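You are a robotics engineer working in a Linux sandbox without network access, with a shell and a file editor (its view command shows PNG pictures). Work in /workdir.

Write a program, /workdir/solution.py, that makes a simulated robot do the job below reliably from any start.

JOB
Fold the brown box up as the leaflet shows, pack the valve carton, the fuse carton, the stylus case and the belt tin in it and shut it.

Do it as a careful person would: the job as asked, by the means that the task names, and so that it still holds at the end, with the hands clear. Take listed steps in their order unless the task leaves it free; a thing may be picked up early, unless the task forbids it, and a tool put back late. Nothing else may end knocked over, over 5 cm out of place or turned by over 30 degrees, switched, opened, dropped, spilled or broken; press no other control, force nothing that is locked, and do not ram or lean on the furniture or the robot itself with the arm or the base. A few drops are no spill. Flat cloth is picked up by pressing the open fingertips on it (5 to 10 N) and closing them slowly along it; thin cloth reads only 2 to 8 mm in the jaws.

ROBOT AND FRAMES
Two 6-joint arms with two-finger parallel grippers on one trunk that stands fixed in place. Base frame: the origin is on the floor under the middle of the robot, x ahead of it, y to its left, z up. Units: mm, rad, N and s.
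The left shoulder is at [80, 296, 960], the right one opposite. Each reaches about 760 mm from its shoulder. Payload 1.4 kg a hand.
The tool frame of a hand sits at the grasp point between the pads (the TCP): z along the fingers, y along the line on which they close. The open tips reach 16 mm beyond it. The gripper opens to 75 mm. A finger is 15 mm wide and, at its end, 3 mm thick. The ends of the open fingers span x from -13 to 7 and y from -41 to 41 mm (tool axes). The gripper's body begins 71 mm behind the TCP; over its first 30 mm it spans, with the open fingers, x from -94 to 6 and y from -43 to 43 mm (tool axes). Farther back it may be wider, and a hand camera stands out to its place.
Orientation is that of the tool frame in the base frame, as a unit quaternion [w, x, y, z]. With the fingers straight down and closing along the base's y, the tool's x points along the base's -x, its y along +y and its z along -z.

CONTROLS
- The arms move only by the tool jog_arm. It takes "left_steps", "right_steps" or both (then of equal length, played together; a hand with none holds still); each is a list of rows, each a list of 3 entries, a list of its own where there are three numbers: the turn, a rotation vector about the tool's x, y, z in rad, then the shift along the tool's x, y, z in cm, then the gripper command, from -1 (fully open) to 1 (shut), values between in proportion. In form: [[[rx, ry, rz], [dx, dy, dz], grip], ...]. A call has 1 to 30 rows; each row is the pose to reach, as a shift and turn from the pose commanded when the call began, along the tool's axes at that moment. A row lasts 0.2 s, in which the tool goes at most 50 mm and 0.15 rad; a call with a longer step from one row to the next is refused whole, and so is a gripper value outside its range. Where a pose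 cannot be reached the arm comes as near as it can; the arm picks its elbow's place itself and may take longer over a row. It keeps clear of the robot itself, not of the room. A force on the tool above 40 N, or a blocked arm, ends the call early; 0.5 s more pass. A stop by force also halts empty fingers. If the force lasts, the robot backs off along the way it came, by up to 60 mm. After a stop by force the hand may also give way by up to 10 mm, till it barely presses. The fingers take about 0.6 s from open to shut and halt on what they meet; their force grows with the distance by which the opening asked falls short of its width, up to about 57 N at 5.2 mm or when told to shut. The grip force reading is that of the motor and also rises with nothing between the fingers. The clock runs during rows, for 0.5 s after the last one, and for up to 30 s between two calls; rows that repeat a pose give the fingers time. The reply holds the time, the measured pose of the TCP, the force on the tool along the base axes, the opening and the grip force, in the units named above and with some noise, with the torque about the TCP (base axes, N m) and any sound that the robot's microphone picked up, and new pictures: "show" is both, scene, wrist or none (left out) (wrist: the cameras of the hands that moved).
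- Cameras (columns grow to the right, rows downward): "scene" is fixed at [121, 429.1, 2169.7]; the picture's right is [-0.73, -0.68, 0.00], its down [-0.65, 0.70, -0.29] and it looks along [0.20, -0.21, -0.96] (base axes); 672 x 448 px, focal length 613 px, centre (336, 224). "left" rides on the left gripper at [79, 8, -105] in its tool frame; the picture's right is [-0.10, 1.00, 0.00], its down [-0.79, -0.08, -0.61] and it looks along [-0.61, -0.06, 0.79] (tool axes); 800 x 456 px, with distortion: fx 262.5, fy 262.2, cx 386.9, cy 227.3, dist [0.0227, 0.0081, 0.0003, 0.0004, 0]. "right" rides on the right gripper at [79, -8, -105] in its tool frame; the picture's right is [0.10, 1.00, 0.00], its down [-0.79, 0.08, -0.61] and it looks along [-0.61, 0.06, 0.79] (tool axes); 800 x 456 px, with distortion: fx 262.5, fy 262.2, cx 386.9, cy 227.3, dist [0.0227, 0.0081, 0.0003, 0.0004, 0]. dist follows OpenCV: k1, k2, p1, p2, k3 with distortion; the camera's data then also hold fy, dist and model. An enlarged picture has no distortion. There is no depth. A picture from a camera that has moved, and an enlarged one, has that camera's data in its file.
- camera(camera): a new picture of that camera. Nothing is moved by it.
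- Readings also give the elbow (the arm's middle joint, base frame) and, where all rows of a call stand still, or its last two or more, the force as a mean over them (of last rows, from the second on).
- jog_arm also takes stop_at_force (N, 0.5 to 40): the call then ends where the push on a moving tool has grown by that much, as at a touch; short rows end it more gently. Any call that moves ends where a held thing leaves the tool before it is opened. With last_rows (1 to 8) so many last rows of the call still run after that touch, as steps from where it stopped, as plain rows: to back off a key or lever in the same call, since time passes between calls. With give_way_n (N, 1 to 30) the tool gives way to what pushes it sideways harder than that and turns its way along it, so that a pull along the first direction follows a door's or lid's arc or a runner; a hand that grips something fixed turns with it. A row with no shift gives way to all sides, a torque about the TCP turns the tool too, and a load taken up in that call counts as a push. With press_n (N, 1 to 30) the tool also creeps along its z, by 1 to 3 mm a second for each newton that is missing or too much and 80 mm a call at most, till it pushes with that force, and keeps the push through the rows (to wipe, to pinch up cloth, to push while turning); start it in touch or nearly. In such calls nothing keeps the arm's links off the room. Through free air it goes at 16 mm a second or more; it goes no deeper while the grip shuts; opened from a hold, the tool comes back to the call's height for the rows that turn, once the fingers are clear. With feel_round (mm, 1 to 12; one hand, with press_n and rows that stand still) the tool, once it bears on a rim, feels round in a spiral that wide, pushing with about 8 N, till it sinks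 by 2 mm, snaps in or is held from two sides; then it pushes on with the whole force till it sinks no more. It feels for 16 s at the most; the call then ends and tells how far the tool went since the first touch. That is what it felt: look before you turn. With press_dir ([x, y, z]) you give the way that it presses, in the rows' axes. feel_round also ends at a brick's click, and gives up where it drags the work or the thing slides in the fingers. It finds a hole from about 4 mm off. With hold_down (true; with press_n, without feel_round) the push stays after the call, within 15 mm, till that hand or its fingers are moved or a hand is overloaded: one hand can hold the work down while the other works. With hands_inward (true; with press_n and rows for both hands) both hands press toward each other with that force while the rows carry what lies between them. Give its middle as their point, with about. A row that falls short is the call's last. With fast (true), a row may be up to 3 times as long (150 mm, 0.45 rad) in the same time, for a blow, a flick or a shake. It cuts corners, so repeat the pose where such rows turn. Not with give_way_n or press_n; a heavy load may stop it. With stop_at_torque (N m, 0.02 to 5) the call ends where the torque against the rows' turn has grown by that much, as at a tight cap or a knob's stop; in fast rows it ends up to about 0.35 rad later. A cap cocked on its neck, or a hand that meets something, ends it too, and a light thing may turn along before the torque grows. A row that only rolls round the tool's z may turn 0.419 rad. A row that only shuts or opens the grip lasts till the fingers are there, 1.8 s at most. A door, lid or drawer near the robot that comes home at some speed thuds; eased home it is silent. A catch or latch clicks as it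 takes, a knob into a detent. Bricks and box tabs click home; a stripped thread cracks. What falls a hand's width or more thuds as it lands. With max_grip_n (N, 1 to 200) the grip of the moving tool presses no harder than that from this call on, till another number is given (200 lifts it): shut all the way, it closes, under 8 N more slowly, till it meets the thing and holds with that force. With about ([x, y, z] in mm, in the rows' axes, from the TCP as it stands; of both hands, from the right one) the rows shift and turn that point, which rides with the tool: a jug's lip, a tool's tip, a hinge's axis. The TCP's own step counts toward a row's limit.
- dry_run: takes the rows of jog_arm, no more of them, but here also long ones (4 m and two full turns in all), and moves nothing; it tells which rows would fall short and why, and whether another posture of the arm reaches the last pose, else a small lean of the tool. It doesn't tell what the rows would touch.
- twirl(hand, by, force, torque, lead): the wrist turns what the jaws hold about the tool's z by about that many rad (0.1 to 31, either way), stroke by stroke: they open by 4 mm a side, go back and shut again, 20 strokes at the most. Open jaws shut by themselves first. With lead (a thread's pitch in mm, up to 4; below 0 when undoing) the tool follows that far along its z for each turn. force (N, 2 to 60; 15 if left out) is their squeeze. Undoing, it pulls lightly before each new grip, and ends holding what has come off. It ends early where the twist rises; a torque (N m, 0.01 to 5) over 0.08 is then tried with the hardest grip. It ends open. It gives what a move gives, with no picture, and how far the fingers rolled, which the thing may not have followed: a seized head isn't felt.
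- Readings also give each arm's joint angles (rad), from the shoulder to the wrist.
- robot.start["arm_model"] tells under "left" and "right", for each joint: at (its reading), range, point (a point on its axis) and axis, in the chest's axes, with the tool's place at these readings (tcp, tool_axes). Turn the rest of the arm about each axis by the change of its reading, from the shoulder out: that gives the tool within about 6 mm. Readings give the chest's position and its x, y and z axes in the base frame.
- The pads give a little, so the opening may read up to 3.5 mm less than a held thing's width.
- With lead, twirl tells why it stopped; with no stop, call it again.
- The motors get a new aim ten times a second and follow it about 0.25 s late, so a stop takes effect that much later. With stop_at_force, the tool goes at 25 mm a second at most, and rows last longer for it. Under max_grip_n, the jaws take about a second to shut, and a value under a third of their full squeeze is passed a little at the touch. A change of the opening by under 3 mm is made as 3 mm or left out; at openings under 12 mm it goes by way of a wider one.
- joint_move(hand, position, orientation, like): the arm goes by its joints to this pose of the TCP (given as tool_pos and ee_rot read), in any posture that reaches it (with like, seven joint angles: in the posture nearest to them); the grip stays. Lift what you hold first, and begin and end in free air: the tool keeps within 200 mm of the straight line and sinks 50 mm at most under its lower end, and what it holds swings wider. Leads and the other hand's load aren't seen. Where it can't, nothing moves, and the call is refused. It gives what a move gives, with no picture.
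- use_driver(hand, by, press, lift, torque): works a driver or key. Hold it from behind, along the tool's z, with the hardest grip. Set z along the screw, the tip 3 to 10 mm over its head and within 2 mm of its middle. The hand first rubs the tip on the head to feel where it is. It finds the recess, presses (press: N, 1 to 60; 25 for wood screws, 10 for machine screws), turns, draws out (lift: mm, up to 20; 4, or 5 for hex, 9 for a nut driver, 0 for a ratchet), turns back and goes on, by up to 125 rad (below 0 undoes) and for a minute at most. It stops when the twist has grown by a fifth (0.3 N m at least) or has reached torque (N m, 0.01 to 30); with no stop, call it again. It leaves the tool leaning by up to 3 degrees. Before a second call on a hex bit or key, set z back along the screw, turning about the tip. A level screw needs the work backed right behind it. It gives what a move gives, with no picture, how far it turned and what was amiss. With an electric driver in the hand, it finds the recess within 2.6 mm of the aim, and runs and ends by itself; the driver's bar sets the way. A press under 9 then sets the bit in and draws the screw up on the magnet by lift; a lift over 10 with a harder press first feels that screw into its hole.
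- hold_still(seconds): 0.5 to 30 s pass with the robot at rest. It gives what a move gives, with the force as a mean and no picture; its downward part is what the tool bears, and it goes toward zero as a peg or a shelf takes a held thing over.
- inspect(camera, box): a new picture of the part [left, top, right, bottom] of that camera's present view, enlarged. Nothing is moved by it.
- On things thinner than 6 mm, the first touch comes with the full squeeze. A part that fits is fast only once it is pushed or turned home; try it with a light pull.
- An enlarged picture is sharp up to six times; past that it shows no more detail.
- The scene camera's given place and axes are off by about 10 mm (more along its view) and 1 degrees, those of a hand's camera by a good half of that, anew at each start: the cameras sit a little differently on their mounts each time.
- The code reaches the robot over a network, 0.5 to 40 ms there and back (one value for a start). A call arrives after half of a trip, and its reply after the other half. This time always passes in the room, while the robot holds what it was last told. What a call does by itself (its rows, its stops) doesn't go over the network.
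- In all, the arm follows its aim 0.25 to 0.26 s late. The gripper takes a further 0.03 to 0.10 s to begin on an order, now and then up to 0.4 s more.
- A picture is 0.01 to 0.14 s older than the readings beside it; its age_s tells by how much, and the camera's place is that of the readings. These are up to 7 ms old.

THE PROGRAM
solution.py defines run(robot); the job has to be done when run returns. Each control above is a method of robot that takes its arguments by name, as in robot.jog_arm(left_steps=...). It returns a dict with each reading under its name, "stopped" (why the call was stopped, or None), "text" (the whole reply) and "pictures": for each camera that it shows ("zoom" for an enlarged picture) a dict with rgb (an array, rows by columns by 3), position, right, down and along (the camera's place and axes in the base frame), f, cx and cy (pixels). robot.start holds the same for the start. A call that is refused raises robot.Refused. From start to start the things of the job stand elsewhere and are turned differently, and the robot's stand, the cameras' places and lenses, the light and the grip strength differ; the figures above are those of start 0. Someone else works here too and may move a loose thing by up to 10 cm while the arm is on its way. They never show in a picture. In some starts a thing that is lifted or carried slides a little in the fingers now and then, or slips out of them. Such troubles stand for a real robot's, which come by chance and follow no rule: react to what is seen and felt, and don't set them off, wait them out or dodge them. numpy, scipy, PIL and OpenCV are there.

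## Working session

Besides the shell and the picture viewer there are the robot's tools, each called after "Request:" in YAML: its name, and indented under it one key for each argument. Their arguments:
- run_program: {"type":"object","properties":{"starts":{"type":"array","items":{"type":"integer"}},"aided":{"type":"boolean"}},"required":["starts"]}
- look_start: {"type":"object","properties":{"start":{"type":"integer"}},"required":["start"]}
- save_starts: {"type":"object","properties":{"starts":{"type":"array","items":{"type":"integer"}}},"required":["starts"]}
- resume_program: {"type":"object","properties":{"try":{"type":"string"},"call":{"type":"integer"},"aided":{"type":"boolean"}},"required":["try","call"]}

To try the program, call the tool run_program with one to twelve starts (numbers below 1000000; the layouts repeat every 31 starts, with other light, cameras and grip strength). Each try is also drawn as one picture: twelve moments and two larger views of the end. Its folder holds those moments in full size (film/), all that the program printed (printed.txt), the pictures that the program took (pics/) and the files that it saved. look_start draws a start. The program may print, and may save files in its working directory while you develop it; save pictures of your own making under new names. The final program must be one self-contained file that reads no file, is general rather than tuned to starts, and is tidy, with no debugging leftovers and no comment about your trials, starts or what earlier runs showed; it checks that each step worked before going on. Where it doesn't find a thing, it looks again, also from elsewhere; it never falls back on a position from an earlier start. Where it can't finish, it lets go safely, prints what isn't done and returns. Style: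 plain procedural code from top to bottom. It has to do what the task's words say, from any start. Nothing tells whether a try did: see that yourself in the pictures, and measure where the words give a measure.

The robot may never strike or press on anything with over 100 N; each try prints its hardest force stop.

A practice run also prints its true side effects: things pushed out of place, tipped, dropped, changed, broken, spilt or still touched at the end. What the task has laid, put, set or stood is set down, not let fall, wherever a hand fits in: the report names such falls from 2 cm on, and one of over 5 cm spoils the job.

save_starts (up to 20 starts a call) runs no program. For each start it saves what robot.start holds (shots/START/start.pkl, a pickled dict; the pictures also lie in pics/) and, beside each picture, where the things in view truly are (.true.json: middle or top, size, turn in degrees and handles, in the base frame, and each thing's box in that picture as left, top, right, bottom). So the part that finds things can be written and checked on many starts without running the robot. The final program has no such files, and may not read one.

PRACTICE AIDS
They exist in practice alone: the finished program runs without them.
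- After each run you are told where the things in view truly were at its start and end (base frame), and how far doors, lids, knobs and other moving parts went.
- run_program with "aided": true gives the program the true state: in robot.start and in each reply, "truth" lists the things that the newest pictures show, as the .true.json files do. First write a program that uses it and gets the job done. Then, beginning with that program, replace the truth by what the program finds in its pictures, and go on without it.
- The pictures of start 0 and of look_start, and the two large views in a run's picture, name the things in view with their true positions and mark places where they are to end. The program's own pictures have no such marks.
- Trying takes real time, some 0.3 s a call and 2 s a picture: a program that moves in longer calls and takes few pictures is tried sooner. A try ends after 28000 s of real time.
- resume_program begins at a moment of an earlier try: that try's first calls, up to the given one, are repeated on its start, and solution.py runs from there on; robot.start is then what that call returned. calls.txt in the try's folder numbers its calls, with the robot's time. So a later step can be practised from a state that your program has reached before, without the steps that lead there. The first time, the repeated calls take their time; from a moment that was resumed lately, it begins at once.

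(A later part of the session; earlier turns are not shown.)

```bash
cd /workdir && cat src/d_survey.py
```

```text
# ---------------------------------------------------------------- calibration and the map of the table

USUAL_ERRORS = np.array([0.5] * 3 + [2.5] * 3 + [15] * 3 + [5, 5, 8] + [0.5] * 3)
FLAT = {name: 0.0 for name in NAMES[1:]}
MAT_RIM = 28.0
MAP_CELL = 4.0
MAP_X, MAP_Y = np.meshgrid(np.arange(100, 900, MAP_CELL), np.arange(-600, 800, MAP_CELL), indexing='ij')


def small_motion(values):
    return pose(spin(np.radians(values[3:])), values[:3])


def snapshot(hand):
    """A picture, with the readings of both arms and the camera's nominal seat on the hand."""
    picture = ask('camera', camera=hand)['pictures'][hand]
    axes = Rotation.from_matrix(np.array([picture['right'], picture['down'], picture['along']]).T).as_matrix()
    return SimpleNamespace(hand=hand, picture=picture, joints={name: read_joints(name) for name in HANDS},
                           gaps={name: opening(name) for name in HANDS},
                           seat=inverse(read_pose(hand)) @ pose(axes, picture['position']))


def camera_pose(shot, errors):
    return tips_at(shot.hand, shot.joints[shot.hand], errors) @ shot.seat @ small_motion(errors[9:])


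def view_of(shot):
    hands = {name: (tips_at(name, shot.joints[name]), shot.gaps[name]) for name in HANDS}
    return make_view(shot.picture, shot.hand, camera_pose(shot, S.errors[shot.hand]), hands)


def fingertip_corners(shot, mount):
    corners = [(6, sign * (shot.gaps[shot.hand] / 2 + 1.1), 0) for sign in (-1, 1)]
    return moved(inverse(shot.seat @ small_motion(mount)), corners)


def find_fingertips(shots, view):
    """The pixels of the two open fingertips, which stay dark while the scene behind them changes."""
    bright = np.percentile([shot.picture['rgb'].max(2) for shot in shots], 70, axis=0).astype('f4')
    tips = []
    for column, row in np.rint(project(view, fingertip_corners(shots[0], np.zeros(6)))).astype(int):
        patch = cv2.resize(bright[row - 30:row + 45, column - 30:column + 31], None, fx=4, fy=4, interpolation=cv2.INTER_CUBIC)
        dark = patch < (np.percentile(patch[-60:], 12) + np.median(patch[:60])) / 2
        labels = cv2.connectedComponents(dark.astype('u1'))[1]
        rows, columns = np.nonzero(labels == np.bincount(labels[-8:][dark[-8:]], minlength=1).argmax())
        top = rows < rows.min() + 10
        tips.append((np.array([columns[top].mean(), rows[top].mean()]) + 0.5) / 4 + [column - 30.5, row - 30.5])
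    return np.array(tips)


def solve_calibration(shots, fingertips, moved_at):
    """The errors of arms and cameras, and the blank's pose (anew from shot moved_at on), that suit the shots."""
    def misfit(values):
        arms = dict(zip(HANDS, values[:30].reshape(2, 15)))
        errors = [values[:30] / np.tile(USUAL_ERRORS, 2), (values[30:33] - values[33:]) / 100]
        for hand, q in S.first_joints.items():
            errors.append((tips_at(hand, q, arms[hand]) - as_read(hand, q))[:3, 3] / 5)
        for index, shot in enumerate(shots):
            blank = on_table(*(values[30:33] if index < moved_at else values[33:]))
            error = inverse(camera_pose(shot, arms[shot.hand]) @ shot.seen) @ blank
            error = shot.weights @ np.r_[error[:3, 3], np.degrees(spin_of(error[:3, :3]))]
            errors.append(error / (1 + error @ error / 100) ** 0.4)
        for hand, (shot, view, pixels) in fingertips.items():
            errors.append((project(view, fingertip_corners(shot, arms[hand][9:])) - pixels).ravel())
        return np.concatenate(errors)

    start = [S.errors[hand] for hand in HANDS] + [planar(S.box)] * 2
    return least_squares(misfit, np.concatenate(start), loss='soft_l1', f_scale=3, max_nfev=12, ftol=1e-3)


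def calibrate(shots, fingertips):
    best = solve_calibration(shots, fingertips, 0)
    if best.cost > 4 * len(shots) + 30:
        other = min((solve_calibration(shots, fingertips, k) for k in range(1, len(shots))), key=lambda fit: fit.cost, default=best)
        best = other if other.cost < best.cost - 20 else best
    for hand, values in zip(HANDS, best.x[:30].reshape(2, 15)):
        S.errors[hand] = values
        S.aim[hand] = way(tips_at(hand, S.joints[hand]), S.aim[hand].gap)
    S.box = on_table(*best.x[33:])
    return best.cost


def sight_blank(hand, searches):
    """A shot in which the flat blank was found, with its pose in the camera and how sure that is; or None."""
    shot = snapshot(hand)
    view = view_of(shot)
    for reach, swing, step in searches:
        guess = search_pose(view, S.box, FLAT, reach, swing, step)
        fit = fit_box(view, guess, FLAT, {}, [30, 30, 30, 5, 5, 8], (24, 24, 16, 12, 8, 5, 4, 3, 3)[0 if step > 5 else 3:])
        if fit.match > 0.6 and fit.support > 80:
            _, points, axes = linkage(hand, shot.joints[hand])
            play_of_joints = np.c_[np.cross(axes, fit.box[:3, 3] - points) @ fit.box[:3, :3], np.degrees(axes @ fit.box[:3, :3])]
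            spread = 0.0025 ** 2 * play_of_joints.T @ play_of_joints + np.linalg.inv(fit.known) + np.diag([0.2] * 3 + [0.003] * 3)
            shot.seen, shot.weights = inverse(view.pose) @ fit.box, np.linalg.cholesky(np.linalg.inv(spread)).T
            S.box = on_table(*planar(fit.box))
            return shot
    return None


def viewpoint(hand, target, roll=0, lean=0, sideways=0, height=180):
    """A reachable pose from which the hand's camera sees the target in the free part of its picture."""
    azimuth = outward(hand, target)
    for extra in (0, -8, 8, -16, 16, -24, -32, -40):
        T = turn(heading(azimuth), sideways) @ hand_pose(ZERO, azimuth + 180 + roll, lean + extra, azimuth)
        eye, ray = moved(T, [79, 0, -121]), T[:3, :3] @ [-sin(20), 0, cos(20)]
        T = shift(target - eye + ray * (TABLE + height + eye[2] - target[2]) / ray[2]) @ T
        T = shift(X * min(0, S.farthest - moved(T, np.vstack(hand_parts(OPEN)))[:, 0].max())) @ T
        if joints_for(hand, T)[1] > 0.1 and T[0, 3] > 200:
            return T
    return None


def find_blank():
    """The first sight of the blank, from high up and from several places if need be."""
    for y, roll in ((170, 0), (260, 45), (60, -45), (330, 0), (0, 0)):
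        S.box = on_table(450, y, 0)
        travel('left', viewpoint('left', S.box[:3, 3], roll, height=270), OPEN, 220, WORLD)
        shot = sight_blank('left', [(200, 65, 10)])
        if shot:
            return shot
    raise Setback('the flat box was not found')


def take_calibration_shots(hand, shots, fingertips, postures):
    for roll, lean, sideways, height in postures:
        own = [shot for shot in shots if shot.hand == hand]
        T = viewpoint(hand, moved(S.box, [0, 10 + 40 * SIDE[hand], 0]), roll, lean, sideways, height)
        if T is not None:
            travel(hand, T, OPEN, 130, WORLD)
            shot = sight_blank(hand, [(80, 10, 8) if len(own) < 2 else (24, 4, 4), (140, 40, 10)])
            if shot:
                shots.append(shot)
                calibrate(shots, fingertips)
    own = [shot for shot in shots if shot.hand == hand]
    if len(own) < 4:
        raise Setback(f'the {hand} camera saw the flat box too seldom')
    fingertips[hand] = (own[0], view_of(own[0]), find_fingertips(own, view_of(own[0])))
    calibrate(shots, fingertips)


def table_picture(shots):
    """The table from above, put together from the shots: colours against that of the mat, and where the blank lay."""
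    layers = []
    for shot in shots:
        view = view_of(shot)
        cells = np.dstack([MAP_X, MAP_Y, MAP_X * 0 + TABLE])
        pixels = project(view, moved(inverse(view.pose), cells))
        blank = np.zeros(MAP_X.shape, 'u1')
        for panel in PANELS.values():
            corners = moved(view.pose @ shot.seen, np.c_[panel.outline, np.zeros(len(panel.outline))])
            cv2.fillPoly(blank, [np.rint(map_cell(corners)).astype('i4')], 1)
        apart = cv2.distanceTransform(1 - blank, cv2.DIST_L2, 3) * MAP_CELL
        steep = np.linalg.norm(cells - view.pose[:3, 3], axis=2) < 2.6 * (view.pose[2, 3] - TABLE)
        shows = (lookup(view.room, pixels) > 8) & steep
        colour = lookup(cv2.GaussianBlur(view.rgb, (0, 0), 1), pixels) + 3
        round_blank = colour[shows & (apart > 8) & (apart < 40)]
        brown = round_blank[:, 0] / round_blank[:, 2]
        colour = colour / np.median(round_blank[brown <= np.median(brown)], 0)
        colour[apart < 9] = 1
        layers.append(np.ma.array(colour, mask=np.repeat(~shows[..., None], 3, 2)))
    layers = np.ma.array(layers)
    return np.ma.median(layers, 0).filled(np.nan)


def map_cell(points):
    return np.stack([points[..., 1] - MAP_Y[0, 0], points[..., 0] - MAP_X[0, 0]], -1) / MAP_CELL


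def border_of_mat(brown, places, low, high):
    """Between low and high, the place at which the wooden rim gives way to the mat; a row of brown to each place."""
    step = np.nanmean(np.nan_to_num(np.roll(brown, 2, 0) + np.roll(brown, 4, 0) - np.roll(brown, -2, 0) - np.roll(brown, -4, 0)), 1)
    sharp = np.nan_to_num(np.roll(brown, 1, 0) - np.roll(brown, -1, 0)).mean(1)
    return places[np.argmax((step + sharp) * (places > low) * (places < high))]


def foot_of_leaflet(colour):
    """The middle and the azimuth of the line along which the leaflet stands on the mat."""
    light = np.nan_to_num(np.clip(colour[..., 2], 1, 1.6), nan=1)
    x, y = np.mgrid[520:860:4, -100:480:20].reshape(2, -1, 1)
    along, best = np.linspace(-200, 200, 30), (-np.inf,)
    for yaw in range(-24, 25, 2):
        line = np.dstack([x - along * sin(yaw), y + along * cos(yaw)])
        step = sum(np.sign(k) * lookup(light, map_cell(line + [k, 0])) for k in (-12, -5, 5, 12)).mean(1)
        best = max(best, (step.max(), x[step.argmax(), 0], y[step.argmax(), 0], yaw))
    return best[1:]


def distance_from(mask):
    """How far each cell of the map lies outside the mask; below 0 inside it."""
    outside, inside = (cv2.distanceTransform(cells.astype('u1'), cv2.DIST_L2, 5) for cells in (~mask, mask))
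    return (outside - inside - 0.5 * np.sign(outside - inside)) * MAP_CELL


def map_table(colour):
    """Finds the table's near and left edge, and how far each place is from the board and from the leaflet."""
    x, y, _ = planar(S.box)
    brown = np.clip(np.log(colour[..., 0] / colour[..., 2]) / 0.5, 0, 1)
    near = border_of_mat(brown[:, abs(MAP_Y[0] - y - 60) < 260], MAP_X[:, 0], 180, x - 60)
    left = -border_of_mat(brown[(MAP_X[:, 0] > near) & (MAP_X[:, 0] < near + 340), ::-1].T, -MAP_Y[0, ::-1], -760, -y - 200)
    S.near_edge, S.left_edge = near - MAT_RIM, left + MAT_RIM
    foot_x, foot_y, yaw = foot_of_leaflet(colour)
    behind = (MAP_X - foot_x) * cos(yaw) + (MAP_Y - foot_y) * sin(yaw)
    S.from_leaflet = distance_from((behind > 0) & (abs(MAP_Y - foot_y) < 240))
    S.farthest = foot_x - 215 * abs(sin(yaw)) - 20
    wood = (np.nan_to_num(brown, nan=1) > 0.55) | (np.nanmax(abs(np.log(np.nan_to_num(colour, nan=1))), 2) > 0.7)
    wood &= (MAP_X > near + 6) & (MAP_Y < y - 100) & (behind < -10)
    wood = cv2.morphologyEx(wood.astype('u1'), cv2.MORPH_OPEN, np.ones((4, 4), 'u1'))
    board = np.maximum.accumulate(wood[:, ::-1], 1)[:, ::-1] > 0
    first = np.searchsorted(MAP_X[:, 0], near + 12)
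    board[first - 12:first] = board[first]
    S.from_board = distance_from(board)


def survey():
    for hand in HANDS:
        anchor(hand, rest_pose(hand))
    shots, fingertips = [find_blank()], {}
    calibrate(shots, fingertips)
    S.farthest = moved(S.box, EDGES.point)[:, 0].max()
    take_calibration_shots('left', shots, fingertips, [(-80, -10, 0, 230), (80, -10, 0, 230), (95, 0, -25, 130),
                                                       (20, -35, 0, 130), (-95, 0, 25, 130), (0, 22, 0, 130),
                                                       (-30, -15, -35, 120), (30, -15, 35, 120)])
    park('left')
    take_calibration_shots('right', shots, fingertips, [(0, 0, 0, 250), (-75, -20, 0, 220), (75, -20, 0, 220),
                                                        (90, -45, 0, 120), (0, -10, 0, 130), (-30, -25, 30, 130),
                                                        (40, -25, -30, 130)])
    park('right')
    map_table(table_picture(shots))
    return True
```

```bash
cd /workdir && cat src/e_plan.py
```

```text
# ---------------------------------------------------------------- keeping track of the box, and placing it for a step

PLACES = np.mgrid[250:581:12, -20:421:12, -80:61:7].reshape(3, -1).T.astype(float)
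BALANCE = [(-22, 25), (22, 25), (-22, 85), (22, 85)]
AMPLE = 26.0


def box_corners():
    frames = panel_frames(S.angles)
    return np.vstack([moved(frame, np.c_[panel.outline, np.full(len(panel.outline), HALF_CARD)])
                      for frame, panel in zip(frames, PANELS.values())])


def clear_height():
    return max(95, box_corners()[:, 2].max() + 45)


def match_box(view, doubtful, reach, swing, step):
    """The fit of the box to a view, after a search for its pose and for the angles of the doubtful panels."""
    box, angles = search_pose(view, S.box, S.angles, reach, swing, step), dict(S.angles)
    slack = {name: 10 if name in doubtful else 4 for name in angles if name in doubtful or angles[name] > 3}
    box = fit_box(view, box, angles, {}, [10, 10, 3, 0.5, 0.5, 3], (8, 5)).box
    for name, (low, high) in doubtful.items():
        angles[name] = search_angle(view, box, angles, name, low, high)
    return fit_box(view, box, angles, slack, [10, 10, 3, 0.5, 0.5, 3], (7, 5, 4, 3, 3))


def look(hand='left', focus=(0, 20), doubtful=None):
    """Finds the box's pose and its panels' angles anew; doubtful gives a range for those that may have changed much."""
    doubtful, placed = doubtful or {}, False
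    park(OTHER[hand])
    for roll, extra in ((0, 0), (65, 20), (-65, 20), (0, 90), (40, 100)):
        T = viewpoint(hand, moved(S.box, [*focus, 0]), roll, height=max(160, clear_height() + 10) + extra)
        if T is None:
            continue
        travel(hand, T, OPEN, frame=WORLD)
        view = view_of(snapshot(hand))
        for search in ((16, 4, 4), (130, 40, 8)):
            fit = match_box(view, doubtful, *search)
            if fit.match > 0.5 and fit.support > 35 and fit.place_doubt < 1.5:
                S.box, placed = on_table(*planar(fit.box)), True
                S.angles.update({name: fit.angles[name] for name, doubt in fit.doubt.items() if doubt < 3})
                doubtful = {name: span for name, span in doubtful.items() if fit.doubt[name] >= 3}
                break
        if placed and not doubtful:
            return
    if not placed:
        raise Setback('the box was not made out')


def clearance(points):
    """How far points keep from the board, the things on it, the leaflet and the robot's stand."""
    cells, height = map_cell(points), points[..., 2] - TABLE
    board = lookup(S.from_board, cells)
    return np.min([np.maximum(board - 3, 3 * (height - 13)), np.maximum(board + 15, 3 * (height - 36)),
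                   lookup(S.from_leaflet, cells) - 12, np.maximum(points[..., 0] - 172, height - 170)], 0).min(-1)


def placed_at(boxes, points):
    return np.asarray(points, float) @ np.swapaxes(boxes[:, :3, :3], 1, 2) + boxes[:, None, :3, 3]


def footing(boxes, rests):
    """How far within the table's edges these points of the box are."""
    points = placed_at(boxes, [(x, y, 0) for x, y in rests])
    return np.minimum(points[..., 0] - S.near_edge, S.left_edge - points[..., 1]).min(-1) - 6


def leeway(boxes, hand, point):
    """The margin that a waypoint has at each of these poses of the box, of reach and of clearance, in mm."""
    T = boxes @ point.pose
    corners = np.vstack(hand_parts(point.gap or 0)[:3] + [CAMERA])
    return np.minimum(200 * (joints_for(hand, T)[1] - 0.02), clearance(placed_at(T, corners[::2] if len(T) > 999 else corners)))


def plan(left=(), right=(), rests=(), worth=0, **choices):
    """What a step asks of the box's place: the hands' waypoints, and the points that must lie on the table."""
    return SimpleNamespace(ways=[('left', point) for point in left] + [('right', point) for point in right],
                           rests=BALANCE + list(rests), worth=worth, **choices)


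def margins(places, wish):
    boxes = on_table(*places.T)
    margin = np.minimum(footing(boxes, wish.rests), AMPLE)
    alive = np.flatnonzero(margin > -15)
    margin[alive] = np.minimum(margin[alive], clearance(placed_at(boxes[alive], box_corners())) + 4)
    for hand, point in wish.ways:
        alive = alive[margin[alive] > -15]
        margin[alive] = np.minimum(margin[alive], leeway(boxes[alive], hand, point))
    return margin


def best_place(wishes, turnable):
    """The wish and the place for the box that leave the widest margin for the shortest way."""
    here = planar(S.box)
    far, twist = np.hypot(*(PLACES - here)[:, :2].T), abs(PLACES[:, 2] - here[2])
    keep = turnable | (twist < 3.6 + 0.08 * far)
    places, cost = PLACES[keep], (far / 30 + twist / 10 + abs(PLACES[:, 2] + 10) / 8)[keep]
    corners = box_corners()
    tightest = min(3, clearance(placed_at(S.box[None], corners))[0] - 1)
    best = (-np.inf, None, None, None)
    for wish in wishes:
        if wish.worth + AMPLE > best[0]:
            margin = margins(places, wish)
            score = np.where(margin > -15, margin - cost + wish.worth, -np.inf)
            for index in np.argsort(-score)[:200]:
                on_the_way = on_table(*(here + np.outer([0.2, 0.4, 0.6, 0.8], places[index] - here)).T)
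                if score[index] > best[0] and clearance(placed_at(on_the_way, corners)).min() > tightest:
                    best = (score[index], wish, places[index], margin[index])
    return best[1:]


def slide_to(hand, place, point, share=1.0):
    """With the hand at a waypoint of the box, takes the box that share of the way to a place."""
    here = planar(S.box)
    goal = here + share * (place - here)
    count = 1 + int(max(np.hypot(*(goal - here)[:2]) / 18, abs(goal - here)[2] / 4))
    stations = on_table(*np.linspace(here, goal, count + 1).T)
    drag = 0.35 * abs(point.force[2]) * unit(np.r_[(goal - here)[:2], 0])
    move(hand, [way(box @ point.pose, None, point.force + drag, point.at) for box in stations]
         + [way(stations[-1] @ point.pose, None, point.force, point.at, rows=2)], frame=WORLD)
    S.box = stations[-1]


def reachable_share(hand, place, points):
    """How much of the way to a place the hand can follow the box, and its least margin on that stretch."""
    here, shares = planar(S.box), np.linspace(0, 1, 11)
    boxes = on_table(*(here + np.outer(shares, place - here)).T)
    margin = np.minimum.accumulate(np.min([leeway(boxes, hand, point) for point in points], 0))
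    return (shares[margin > 0][-1], margin[margin > 0][-1]) if margin[0] > 0 else (0, 0)


def side_grip(angle, y=0, camera_side=90, slant=0):
    """The left side between the fingers, when it stands at this angle."""
    return turn(Y, angle - 90, PANELS['left side'].crease) @ slanted(hand_pose([-96.5, y, 23], camera_side), slant)


def take_hold(hand, T, gap, least, most, what):
    travel(hand, backed_out(T, 42), gap)
    move(hand, [way(T, stride=12), way(T)])
    clamp(hand, least, most, what)


def leave_hold(hand, gap, length=45):
    let_go(hand, gap)
    move(hand, [way(backed_out(aim(hand), length), stride=15)])


def move_box(place):
    """Takes the box to a place or toward it: by its left side, or by pressing on its floor while it is flat."""
    park('right')
    if S.angles['left side'] > 55:
        grips = [side_grip(S.angles['left side'], 0, side, slant) for side in (90, 270) for slant in (0, 20, -15)]
    else:
        grips = [hand_pose([0, 30, 2.8], 180, lean, 180) @ turn(Z, roll) for lean in (0, 15, 30) for roll in (0, 90)]
    options = [reachable_share('left', place, [way(T, 36), way(backed_out(T, 45), 36)]) for T in grips]
    best = max(range(len(grips)), key=lambda k: (options[k][0], min(options[k][1], AMPLE) - k))
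    T, share = grips[best], options[best][0]
    if share == 0:
        raise Setback('the box is out of reach')
    if S.angles['left side'] > 55:
        take_hold('left', T, 32, 1, 5, 'left side')
        slide_to('left', place, way(T), share)
        leave_hold('left', 30)
    else:
        travel('left', raised(T, 25), OPEN)
        move('left', [way(raised(T, 6), stride=10), way(T, rows=2), way(T, force=-12 * Z, rows=4)])
        slide_to('left', place, way(T, force=-12 * Z), share)
        move('left', [way(T, rows=4), way(raised(T, 30))])


def arrange(wishes, focus=(0, 20), held=None):
    """Gets the box to a place where one of the wishes can be met, and gives that wish; held is a waypoint that holds it."""
    enough = 14
    for _ in range(4):
        here = [margins(planar(S.box)[None], wish)[0] for wish in wishes]
        chosen = max(range(len(wishes)), key=lambda k: here[k] + wishes[k].worth * (here[k] > 4) - 99 * (here[k] <= 4))
        if here[chosen] + wishes[chosen].worth >= enough:
            return wishes[chosen]
        wish, place, margin = best_place(wishes, held is not None or S.angles['left side'] > 55)
        if wish is None or margin + wish.worth < here[chosen] + wishes[chosen].worth + 5:
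            break
        enough = min(8, margin / 2) + wish.worth
        if held:
            slide_to('left', place, held, reachable_share('left', place, [held])[0])
        else:
            move_box(place)
            look(focus=focus)
    if here[chosen] < -6:
        raise Setback('there is no room for the next step')
    return wishes[chosen]
```

```bash
cd /workdir && cat src/f_fold.py
```

```text
# ---------------------------------------------------------------- sides, wings and the lid's flap

# For each flap: a point on its crease, its length, the angle to fold it to, how often, and the least rest wanted.
FLAPS = {'left side': ((-96.5, 0), 48, 138, 3, 71), 'right side': ((96.5, 0), 48, 138, 3, 71),
         'left lid wing': ((-92.2, 193), 41, 128, 1, 55), 'right lid wing': ((92.2, 193), 41, 128, 1, 55),
         'lid flap': ((-10, 246), 39.6, 110, 1, 44)}
RAISED = 22


def flap(name, side):
    """A flap as the left hand works on it, with its camera to one side or the other along the crease."""
    crease, length, top, times, rest = FLAPS[name]
    out = PANELS[name].out
    return SimpleNamespace(name=name, crease=np.r_[crease, 0], length=length, top=top, times=times, rest=rest, out=out,
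                           outward=heading(out), camera_side=out + 90 * side, side=side)


def on_base(f, depth):
    """A point of the panel that carries the flap, that far from the crease."""
    return (f.crease - depth * f.outward)[:2]


def near_flap(f):
    return 0.5 * f.crease[:2] + [0, 0.25 * f.crease[1]]


def pinned(f, depth, lean, gap, press=0, push=0, height=2.8, asked=None, share=1.0, **pace):
    """The inner fingertip on the base, depth from the crease, and the hand leaning over the base."""
    middle = f.crease + f.outward * (gap / 2 * cos(lean) - depth) + Z * (height + gap / 2 * sin(lean))
    return way(hand_pose(middle, f.camera_side, lean, f.out + 180), gap if asked is None else asked,
               -press * Z - push * f.outward, [0, -f.side * gap / 2 * share, 0], **pace)


def pinned_to(f, depth, out, height, press, **options):
    """As pinned, with the outer fingertip that far out from the crease and that high."""
    return pinned(f, depth, atan2(height - 2.8, out + depth), min(OPEN, np.hypot(out + depth, height - 2.8)), press, **options)


def land(f, depth, lean, press, share):
    move('left', [pinned(f, depth, lean, OPEN, height=8, stride=12), pinned(f, depth, lean, OPEN, height=6, rows=2),
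                  pinned(f, depth, lean, OPEN, 0, height=2, rows=2), pinned(f, depth, lean, OPEN, 3, 0, 2, share=share, rows=2),
                  pinned(f, depth, lean, OPEN, press, share=share, rows=4)])


def gap_at_edge(f, depth, angle, lean):
    """The opening at a lean, when the flap's edge, met at angle, stays on the same spot of the outer finger."""
    spot = (depth + f.length * cos(angle)) * sin(2.5) + f.length * sin(angle) * cos(2.5)
    now = lean + np.degrees(np.arcsin(min(1, (spot + depth * sin(lean)) / f.length)))
    return depth * cos(lean) + f.length * cos(now - lean), now


def pry(f, depth, angle, tilt, press):
    """With the base pinned, the outer finger catches the flap's edge and the hand tilts; gives the likely rest."""
    closed = dict(press=press, push=3, asked=0)
    gap = gap_at_edge(f, depth, angle, -2.5)[0]
    move('left', [pinned(f, depth, -2.5, gap, share=0.5, rows=rows, **closed) for rows in (1, 4)], grip=12)
    move('left', [pinned(f, depth, lean, gap_at_edge(f, depth, angle, lean)[0], **closed) for lean, in ramp(6, (-2.5, tilt))], grip=12)
    move('left', [pinned(f, depth, tilt - 5, OPEN, 10, rows=2), pinned(f, depth, -2.5, OPEN, 6, share=0.5, rows=4)])
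    return 0.57 * (gap_at_edge(f, depth, angle, tilt)[1] - 9)


def by_faces(f, angle, radius):
    """The flap, standing at angle, between the fingers, whose tips are radius from the crease."""
    tips = f.crease + HALF_CARD * Z + radius * (Z * sin(angle) + f.outward * cos(angle))
    return hand_pose(tips, f.camera_side, angle - 90, f.out + 180)


def scoop(f, angle, lean):
    """The waypoints that take the outer finger under the raised edge and shut the jaws, and the radius of the grip."""
    depth = min(18, (f.length * sin(angle) - 1.5) / cos(lean))
    up, across = f.outward * sin(lean) + Z * cos(lean), Z * sin(lean) - f.outward * cos(lean)

    def at(now, gap, off=ZERO):
        edge = f.crease + f.length * (f.outward * cos(now) + Z * sin(now))
        return hand_pose(edge - depth * up + across * gap / 2 + off, f.camera_side, lean, f.out)

    def needed(now):
        return (depth * cos(now + lean) + 2.8) / sin(now + lean)

    path = [way(at(angle, 60, 14 * f.outward + 35 * Z), 60), way(at(angle, 60, 14 * f.outward + 8 * Z), 60, stride=12),
            way(at(angle, 60, 10 * f.outward), 60, rows=2), way(at(angle, needed(angle) + 8), needed(angle) + 8, rows=6)]
    path += [way(at(now, needed(now)), needed(now) - 3 if needed(now) > 11 else 0) for now in np.linspace(angle, 90 - lean, 7)]
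    return path + [way(by_faces(f, 90 - lean, f.length - depth), 0)], f.length - depth


def raise_flap(name):
    """Pries a flat flap up until it stays high enough for a finger to get under it."""
    if S.angles[name] >= RAISED:
        return True
    depth = min(27, OPEN - FLAPS[name][1] - 7)
    wishes = [plan([pinned(f, depth, -2.5, OPEN), pinned(f, depth, 34, 45), pinned(f, depth, -2.5, OPEN, height=30)]
                   + scoop(f, 24, 15)[0][1::5], rests=[on_base(f, depth - 8), on_base(f, 60)], flap=f)
              for f in (flap(name, 1), flap(name, -1))]
    f = arrange(wishes, near_flap(wishes[0].flap)).flap
    park('right')
    travel('left', pinned(f, depth, -2.5, OPEN, height=30).pose, OPEN)
    angle = max(0, S.angles[name])
    for tilt in (18, 32) if angle < 8 else (35,):
        land(f, depth, -2.5, 19, 0.4)
        angle = pry(f, depth, angle, tilt, 19)
    move('left', [pinned(f, depth, -2.5, OPEN, height=4, rows=3), pinned(f, depth, -2.5, OPEN, height=45)])
    S.angles[name] = min(angle, 25)
    look(focus=near_flap(f), doubtful={name: (0, 60)})
    return S.angles[name] >= RAISED


def fold_flap(name):
    """Takes a raised flap by its faces and bends it well past upright, so that it stays up."""
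    if S.angles[name] >= FLAPS[name][4]:
        return True
    if not raise_flap(name):
        return False
    angle = S.angles[name]
    wishes = [plan(scoop(f, angle, min(lean, 88 - angle))[0][::2], rests=[on_base(f, 50)], worth=worth, flap=f, lean=min(lean, 88 - angle))
              for lean, worth in ((20, 0), (14, -8)) for f in (flap(name, 1), flap(name, -1))]
    chosen = arrange(wishes, near_flap(wishes[0].flap))
    f, (path, radius) = chosen.flap, scoop(chosen.flap, S.angles[name], chosen.lean)
    park('right')
    travel('left', path[0].pose, 60)
    move('left', path[1:])
    clamp('left', 1, 5, name)
    loose = 82 if f.times > 1 else 72
    move('left', [way(by_faces(f, loose, radius), rows=2)])
    S.angles[name] = loose
    arrange([plan([way(by_faces(f, now, reach), 30) for now, reach in ((f.top, radius), (110, radius), (loose, radius + 35))],
                  rests=[on_base(f, 110)])], held=way(by_faces(f, loose, radius), 0))
    for _ in range(f.times):
        move('left', [way(by_faces(f, now, radius)) for now in [*np.arange(loose + 3, f.top, 6.5), f.top, f.top]])
        move('left', [way(by_faces(f, now, radius)) for now in [*np.arange(f.top, loose, -6.5), loose]])
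    leave_hold('left', 30, 35)
    S.angles[name] = f.rest + 6
    look(focus=near_flap(f), doubtful={name: (15, 100)})
    return S.angles[name] >= f.rest


def flattening(f, angle, depth=46, press=19):
    """The waypoints along which the outer finger lays a wing flat on the lid, and those that let it up again."""
    down = []
    for now, lean in [(angle, 6)] + ramp(8, (angle, 120), (6, 31)):
        gap = depth * cos(lean) + f.length * cos(now - lean) if now - lean < 90 else depth * sin(now) / sin(now - lean)
        down.append(pinned(f, depth, lean, min(gap, OPEN), press, 4))
    down += [pinned_to(f, depth, 25 * cos(now) + 1.4 * sin(now), 1.4 + 25 * sin(now) - 1.4 * cos(now), press, push=4) for now in (130, 140, 150)]
    down += [pinned_to(f, depth + 3, -26, 9, press, share=0), pinned_to(f, depth + 10, -27, 6, press, share=-0.5),
             pinned_to(f, depth + 10, -27, 4, press + 2, share=-1, rows=3)]
    up = [pinned_to(f, depth + 5, -26, 9, press, share=0)]
    up += [pinned_to(f, depth, out, height, 0.8 * press) for out, height in ((-22, 13), (-14, 21), (-4, 24), (8, 22))]
    return down, up + [pinned(f, depth, 8, 72, 0.6 * press, rows=3)]


def flatten_wing(name):
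    """Creases a wing flat onto the lid; it then stands square by itself and goes into the box with the lid."""
    if S.angles[name] >= 89:
        return True
    if not fold_flap(name):
        return False
    wishes = [plan([pinned(f, 46, 6, OPEN, height=48)] + flattening(f, 65)[0][::4], rests=[on_base(f, 5), on_base(f, 70)], flap=f)
              for f in (flap(name, 1), flap(name, -1))]
    f = arrange(wishes, near_flap(wishes[0].flap)).flap
    angle = S.angles[name]
    first = min(46, 63 - f.length * cos(angle))
    park('right')
    travel('left', pinned(f, first, 6, OPEN, height=48).pose, OPEN)
    move('left', [pinned(f, first, 6, OPEN, height=9, stride=12), pinned(f, 46, 6, OPEN, height=8, rows=3)])
    for _ in range(2):
        land(f, 46, 6, 19, 1)
        for path in flattening(f, angle):
            move('left', path)
        angle = max(angle, 85)
    move('left', [pinned(f, 46, 8, 72, rows=2), pinned(f, 46, 8, 72, height=55, stride=15)])
    S.angles[name] = 92
    look(focus=near_flap(f), doubtful={name: (50, 115)})
    return S.angles[name] >= 89


# ---------------------------------------------------------------- the ears

EARS = {'left front ear': (-1, -1), 'right front ear': (1, -1), 'right back ear': (1, 1), 'left back ear': (-1, 1)}
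EAR_TOP, EAR_REST = 140, 68


def ear_grip(name, angle):
    """An ear, turned inward by angle, between the fingers, which come down along its side."""
    x_sign, y_sign = EARS[name]
    up, inward = np.array([x_sign * cos(84), 0, sin(84)]), np.array([-x_sign * sin(84), 0, cos(84)])
    along = y_sign * Y * cos(angle) + inward * sin(angle)
    tips = np.array([96.5 * x_sign, 65.8 * y_sign, HALF_CARD]) + 23 * up + (32 if x_sign < 0 else 42) * along
    return pose(np.c_[x_sign * along, np.cross(-up, x_sign * along), -up], tips)


def fold_ear(name):
    first = float(np.clip(S.angles[name], 0, 80))
    take_hold('left', ear_grip(name, first), 36, 1, 5, name)
    for start in (first, 80, 80):
        move('left', [way(ear_grip(name, angle)) for angle in [*np.arange(start + 6, EAR_TOP, 6), EAR_TOP, EAR_TOP]])
        move('left', [way(ear_grip(name, angle)) for angle in np.arange(EAR_TOP, 79, -6)])
    leave_hold('left', 30)
    S.angles[name] = 77


def fold_ears():
    """The right hand holds the blank down by its front end while the left one turns each ear inward."""
    open_ears = [name for name in EARS if S.angles[name] < EAR_REST]
    if not open_ears:
        return True
    paths = [way(backed_out(ear_grip(name, angle), back), 36) for name in open_ears for angle, back in ((0, 42), (0, 0), (70, 0), (EAR_TOP, 0))]
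    holds = [(hand_pose([0, -158, 3.5], 180, lean, -80), worth) for lean, worth in ((45, 0), (38, -10))]
    T = arrange([plan(paths, [way(T, 0), way(raised(T, 30), 0)], [(0, -158)], worth, hold=T) for T, worth in holds]).hold
    travel('left', eased('left', S.box @ hand_pose([-60, 70, 110], 180)), frame=WORLD)
    travel('right', raised(T, 30), 0)
    move('right', [way(raised(T, 8), stride=15), way(T, rows=3), way(T, force=-3 * Z, rows=2), way(T, force=-15 * Z, rows=3)])
    for name in open_ears:
        fold_ear(name)
    move('right', [way(T, rows=3), way(raised(T, 70))])
    look(doubtful={name: (0, 100) for name in open_ears})
    return all(S.angles[name] >= EAR_REST for name in EARS)


# ---------------------------------------------------------------- the front wall

def along_strip(angle):
    return np.array([0, -cos(angle), sin(angle)])


def off_strip(angle):
    return np.array([0, sin(angle), cos(angle)])


def straddle(middle, lean, slant):
    """The jaws along the box's y and the camera to the left; the hand leans backward by lean, and to the left by slant."""
    return slanted(hand_pose(middle, 180, lean, 90), slant)


def fingertip(tip, finger, lean, gap, slant, force=ZERO, **pace):
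    """A waypoint for one fingertip of the right hand: finger is 1 for the rear one and -1 for the front one."""
    T = straddle(np.asarray(tip, float), lean, slant)
    return way(shift(-finger * gap / 2 * T[:3, 1]) @ T, gap, force, [0, finger * gap / 2, 0], **pace)


def follow(steps, force, most):
    """Takes the right hand through (waypoint, direction) steps, pushing harder until its fingertip keeps up."""
    for point, direction in steps:
        for _ in range(4):
            move('right', [way(point.pose, point.gap, force * direction, point.at, rows=2)])
            push = S.box[:3, :3] @ direction
            behind = (moved(S.aim['right'].pose, point.at) - moved(true_pose('right'), point.at)) @ push
            levers = jacobian('right', S.joints['right'], point.at) @ push
            force = float(np.clip(force + 0.7 * behind / (levers @ (levers / STIFFNESS)), 0, most))
            if behind < 5 or force >= most:
                break
    return force


def holding_side(angle=92, press=0, rows=1):
    """The left hand on the left side, leaning back out of the right hand's way."""
    return way(side_grip(angle, 30, 90, 26), None, [0, -press / 6, -press], rows=rows)


def under_front_wall(angle, slant, force=0):
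    tip = [5, -69, HALF_CARD] + 35 * along_strip(angle) - HALF_CARD * off_strip(angle)
    return fingertip(tip, -1, -46, OPEN, slant, force * off_strip(angle))


def raise_front_wall():
    """The left hand lifts the blank's front end, and a finger of the right hand goes under it and pushes it upright."""
    if S.angles['front wall'] >= 28:
        return True

    def entry(slant):
        return [fingertip([5, y, z], -1, -50, OPEN, slant, stride=9) for y, z in ((-192, 45), (-190, 18), (-172, 16), (-125, 6), (-103, 6))]

    tilted = turn(X, -5, 285 * Y) @ holding_side(68).pose
    slant = arrange([plan([holding_side(), way(backed_out(holding_side(78).pose, 42), 36), way(tilted)],
                          entry(slant) + [under_front_wall(90, slant)], [(-70, 0), (0, -69), (0, 170)], worth, slant=slant)
                     for slant, worth in ((10, 0), (20, -8))], (0, -20)).slant
    take_hold('left', holding_side(S.angles['left side'] + 2).pose, 36, 1, 5, 'left side')
    path = entry(slant)
    travel('right', path[0].pose, OPEN)
    play([way(tilted, rows=5), way(tilted, rows=2)], [way(path[1].pose, at=path[1].at, rows=5)])
    move('right', path[2:])
    play([holding_side(rows=5), holding_side(press=18, rows=4)], [way(path[-1].pose, force=5 * Z, at=path[-1].at, rows=7)])
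    follow([(under_front_wall(angle, slant), off_strip(angle)) for angle in range(20, 91, 10)], 6, 14)
    move('right', [under_front_wall(angle, slant, force) for angle, force in ramp(5, (90, 45), (7, 0))]
         + [fingertip([5, y, z], -1, -48, OPEN, slant, stride=12) for y, z in ((-125, 17), (-185, 28), (-215, 60))])
    move('left', [holding_side(80, rows=4)])
    leave_hold('left', 30)
    S.angles['front wall'] = 38
    look(focus=(0, -30), doubtful={'front wall': (0, 70)})
    return S.angles['front wall'] >= 28


def on_inner_wall(front, top, inner, reach):
    """The point of the inner wall's outer face that lies reach from its crease."""
    total = front + top + inner
    return ([5, -69, HALF_CARD] + 48 * along_strip(front) + 7 * along_strip(front + top) + reach * along_strip(total)
            - HALF_CARD * off_strip(total))


def rolling(first, slant):
    """The steps in which the rear finger stands the front wall up, bends its top over, and takes the inner wall down."""
    def step(tip, lean, gap, push):
        return fingertip(tip, 1, lean, gap, slant), off_strip(push)

    up = [step(on_inner_wall(front, bend, bend, reach), lean, gap, front + 2 * bend)
          for front, bend, lean, gap, reach in ramp(6, (first, 90), (0, 6), (-50, -40), (10, 50), (22, 28))]
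    over = [step(on_inner_wall(90, top, 12, 28), lean, 50, 102 + top) for top, lean in ramp(9, (0, 90), (-40, -15))]
    over += [step(on_inner_wall(90, 95, inner, 28), -15, 50, 185 + inner / 2) for inner in (15, 25, 35)]
    over += [step(on_inner_wall(90, 95, 35, 28), lean, gap, 200) for lean, gap in ramp(2, (-15, -5), (50, 37))]
    return up, over, [step([5, -34, height], -5, 37, 180) for height in (24, 18, 12, 6, 3)]


def front_wall_is_rolled():
    return S.angles['front wall'] > 80 and S.angles['wall top'] + S.angles['inner wall'] > 165


def roll_front_wall():
    """Rolls the front wall's strip over the ears and squeezes the inner wall against them."""
    if front_wall_is_rolled():
        return True
    if not raise_front_wall():
        return False
    first = S.angles['front wall'] - 5

    def entry(slant):
        touch = on_inner_wall(first, S.angles['wall top'], S.angles['inner wall'], 22)
        return [fingertip(touch + off, 1, -50, 10, slant, stride=10) for off in ([0, -48, 25], [0, -40, -2], [0, -2, -2])]

    def squeezed(gap, slant, height=4):
        return straddle([5, gap / 2 - 70.4, height], -3, slant)

    slant = arrange([plan([holding_side(), way(backed_out(holding_side(78).pose, 42), 36)],
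                          entry(slant) + [point for steps in rolling(first, slant) for point, _ in steps[::-4]] + [way(squeezed(25, slant, 60), 25)],
                          [(-70, 0), (0, -69)], worth, slant=slant) for slant, worth in ((10, 0), (20, -8))], (0, -20)).slant
    take_hold('left', holding_side(S.angles['left side'] + 2).pose, 36, 1, 5, 'left side')
    move('left', [holding_side(rows=3), holding_side(press=18, rows=4)])
    path = entry(slant)
    travel('right', path[0].pose, 10)
    move('right', path[1:])
    up, over, down = rolling(first, slant)
    follow(up, 1, 8)
    follow(down, follow(over, 4, 14), 16)
    S.heard = ''
    move('right', [way(squeezed(gap, slant), 0) for gap in (37, 30, 20, 10, 10, 10, 10)])
    thickness = opening('right')
    move('right', [way(squeezed(10, slant, 10), 25, rows=3), way(squeezed(10, slant, 10), rows=2), way(squeezed(10, slant, 80), stride=15)])
    move('left', [holding_side(rows=2), holding_side(88, rows=2)])
    leave_hold('left', 30)
    if thickness < 11:
        S.angles.update({'front wall': 90, 'wall top': 80, 'inner wall': 100, 'left side': 90, 'right side': 89,
                         'left front ear': 90, 'right front ear': 90})
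    look(focus=(0, -20), doubtful={'front wall': (20, 95)} | ({} if thickness < 11 else {'wall top': (0, 100), 'inner wall': (0, 110)}))
    return front_wall_is_rolled()


def on_wall_top(x, slant, lean=-10):
    return straddle([x, -64.5, 51], lean, slant)


def press_wall_top(places):
    slant = arrange([plan(right=[way(raised(on_wall_top(x, slant), up), 0) for x in places for up in (0, 25)],
                          rests=[(x, -69) for x in places], worth=worth, slant=slant) for slant, worth in ((10, 0), (25, -5))]).slant
    park('left')
    travel('right', raised(on_wall_top(places[0], slant), 22), 0)
    for x in places:
        T = on_wall_top(x, slant)
        move('right', [way(raised(T, 12), stride=15), way(T, rows=3), way(T, force=-23 * Z, rows=8), way(T, force=-23 * Z, rows=2),
                       way(T, rows=4), way(raised(T, 20), rows=2)])


def lock_tabs():
    """Presses the front wall's top down until both tabs have clicked into the floor."""
    for places in ([5], [-45, 45]):
        if S.heard.count('click') < 2:
            press_wall_top(places)
    return S.heard.count('click') >= 2


# ---------------------------------------------------------------- the back wall

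def raise_back_wall():
    """Tips the tray onto its back wall and down again, which creases the back wall so that it stays up."""
    if S.angles['back wall'] >= 22:
        return True

    def tipped(angle, slant, press=0):
        T = turn(X, -angle, PANELS['back wall'].crease) @ straddle([0, -65.5, 26], 0, slant)
        return way(T, 0, -press * Z, moved(inverse(T), 112 * Y))

    slant = arrange([plan([tipped(angle, slant) for angle in (84, 0, 42)] + [way(backed_out(tipped(0, slant).pose, 42), 40)],
                          rests=[(-60, 69), (60, 69), (-60, 135), (60, 135)], worth=worth, slant=slant)
                     for slant, worth in ((20, 0), (8, -4), (30, -4))]).slant
    park('right')
    take_hold('left', tipped(0, slant).pose, 40, 6, 12, 'front wall')
    move('left', [tipped(angle, slant, min(12, angle)) for angle in [*range(4, 85, 4), 84]])
    move('left', [tipped(angle, slant, max(0, angle / 4 - 10)) for angle in [*range(84, -1, -6), 0, 0]])
    leave_hold('left', 30)
    S.angles.update({'back wall': 33, 'lid': 17})
    look(doubtful={'back wall': (0, 60), 'lid': (0, 40)})
    return S.angles['back wall'] >= 22
```

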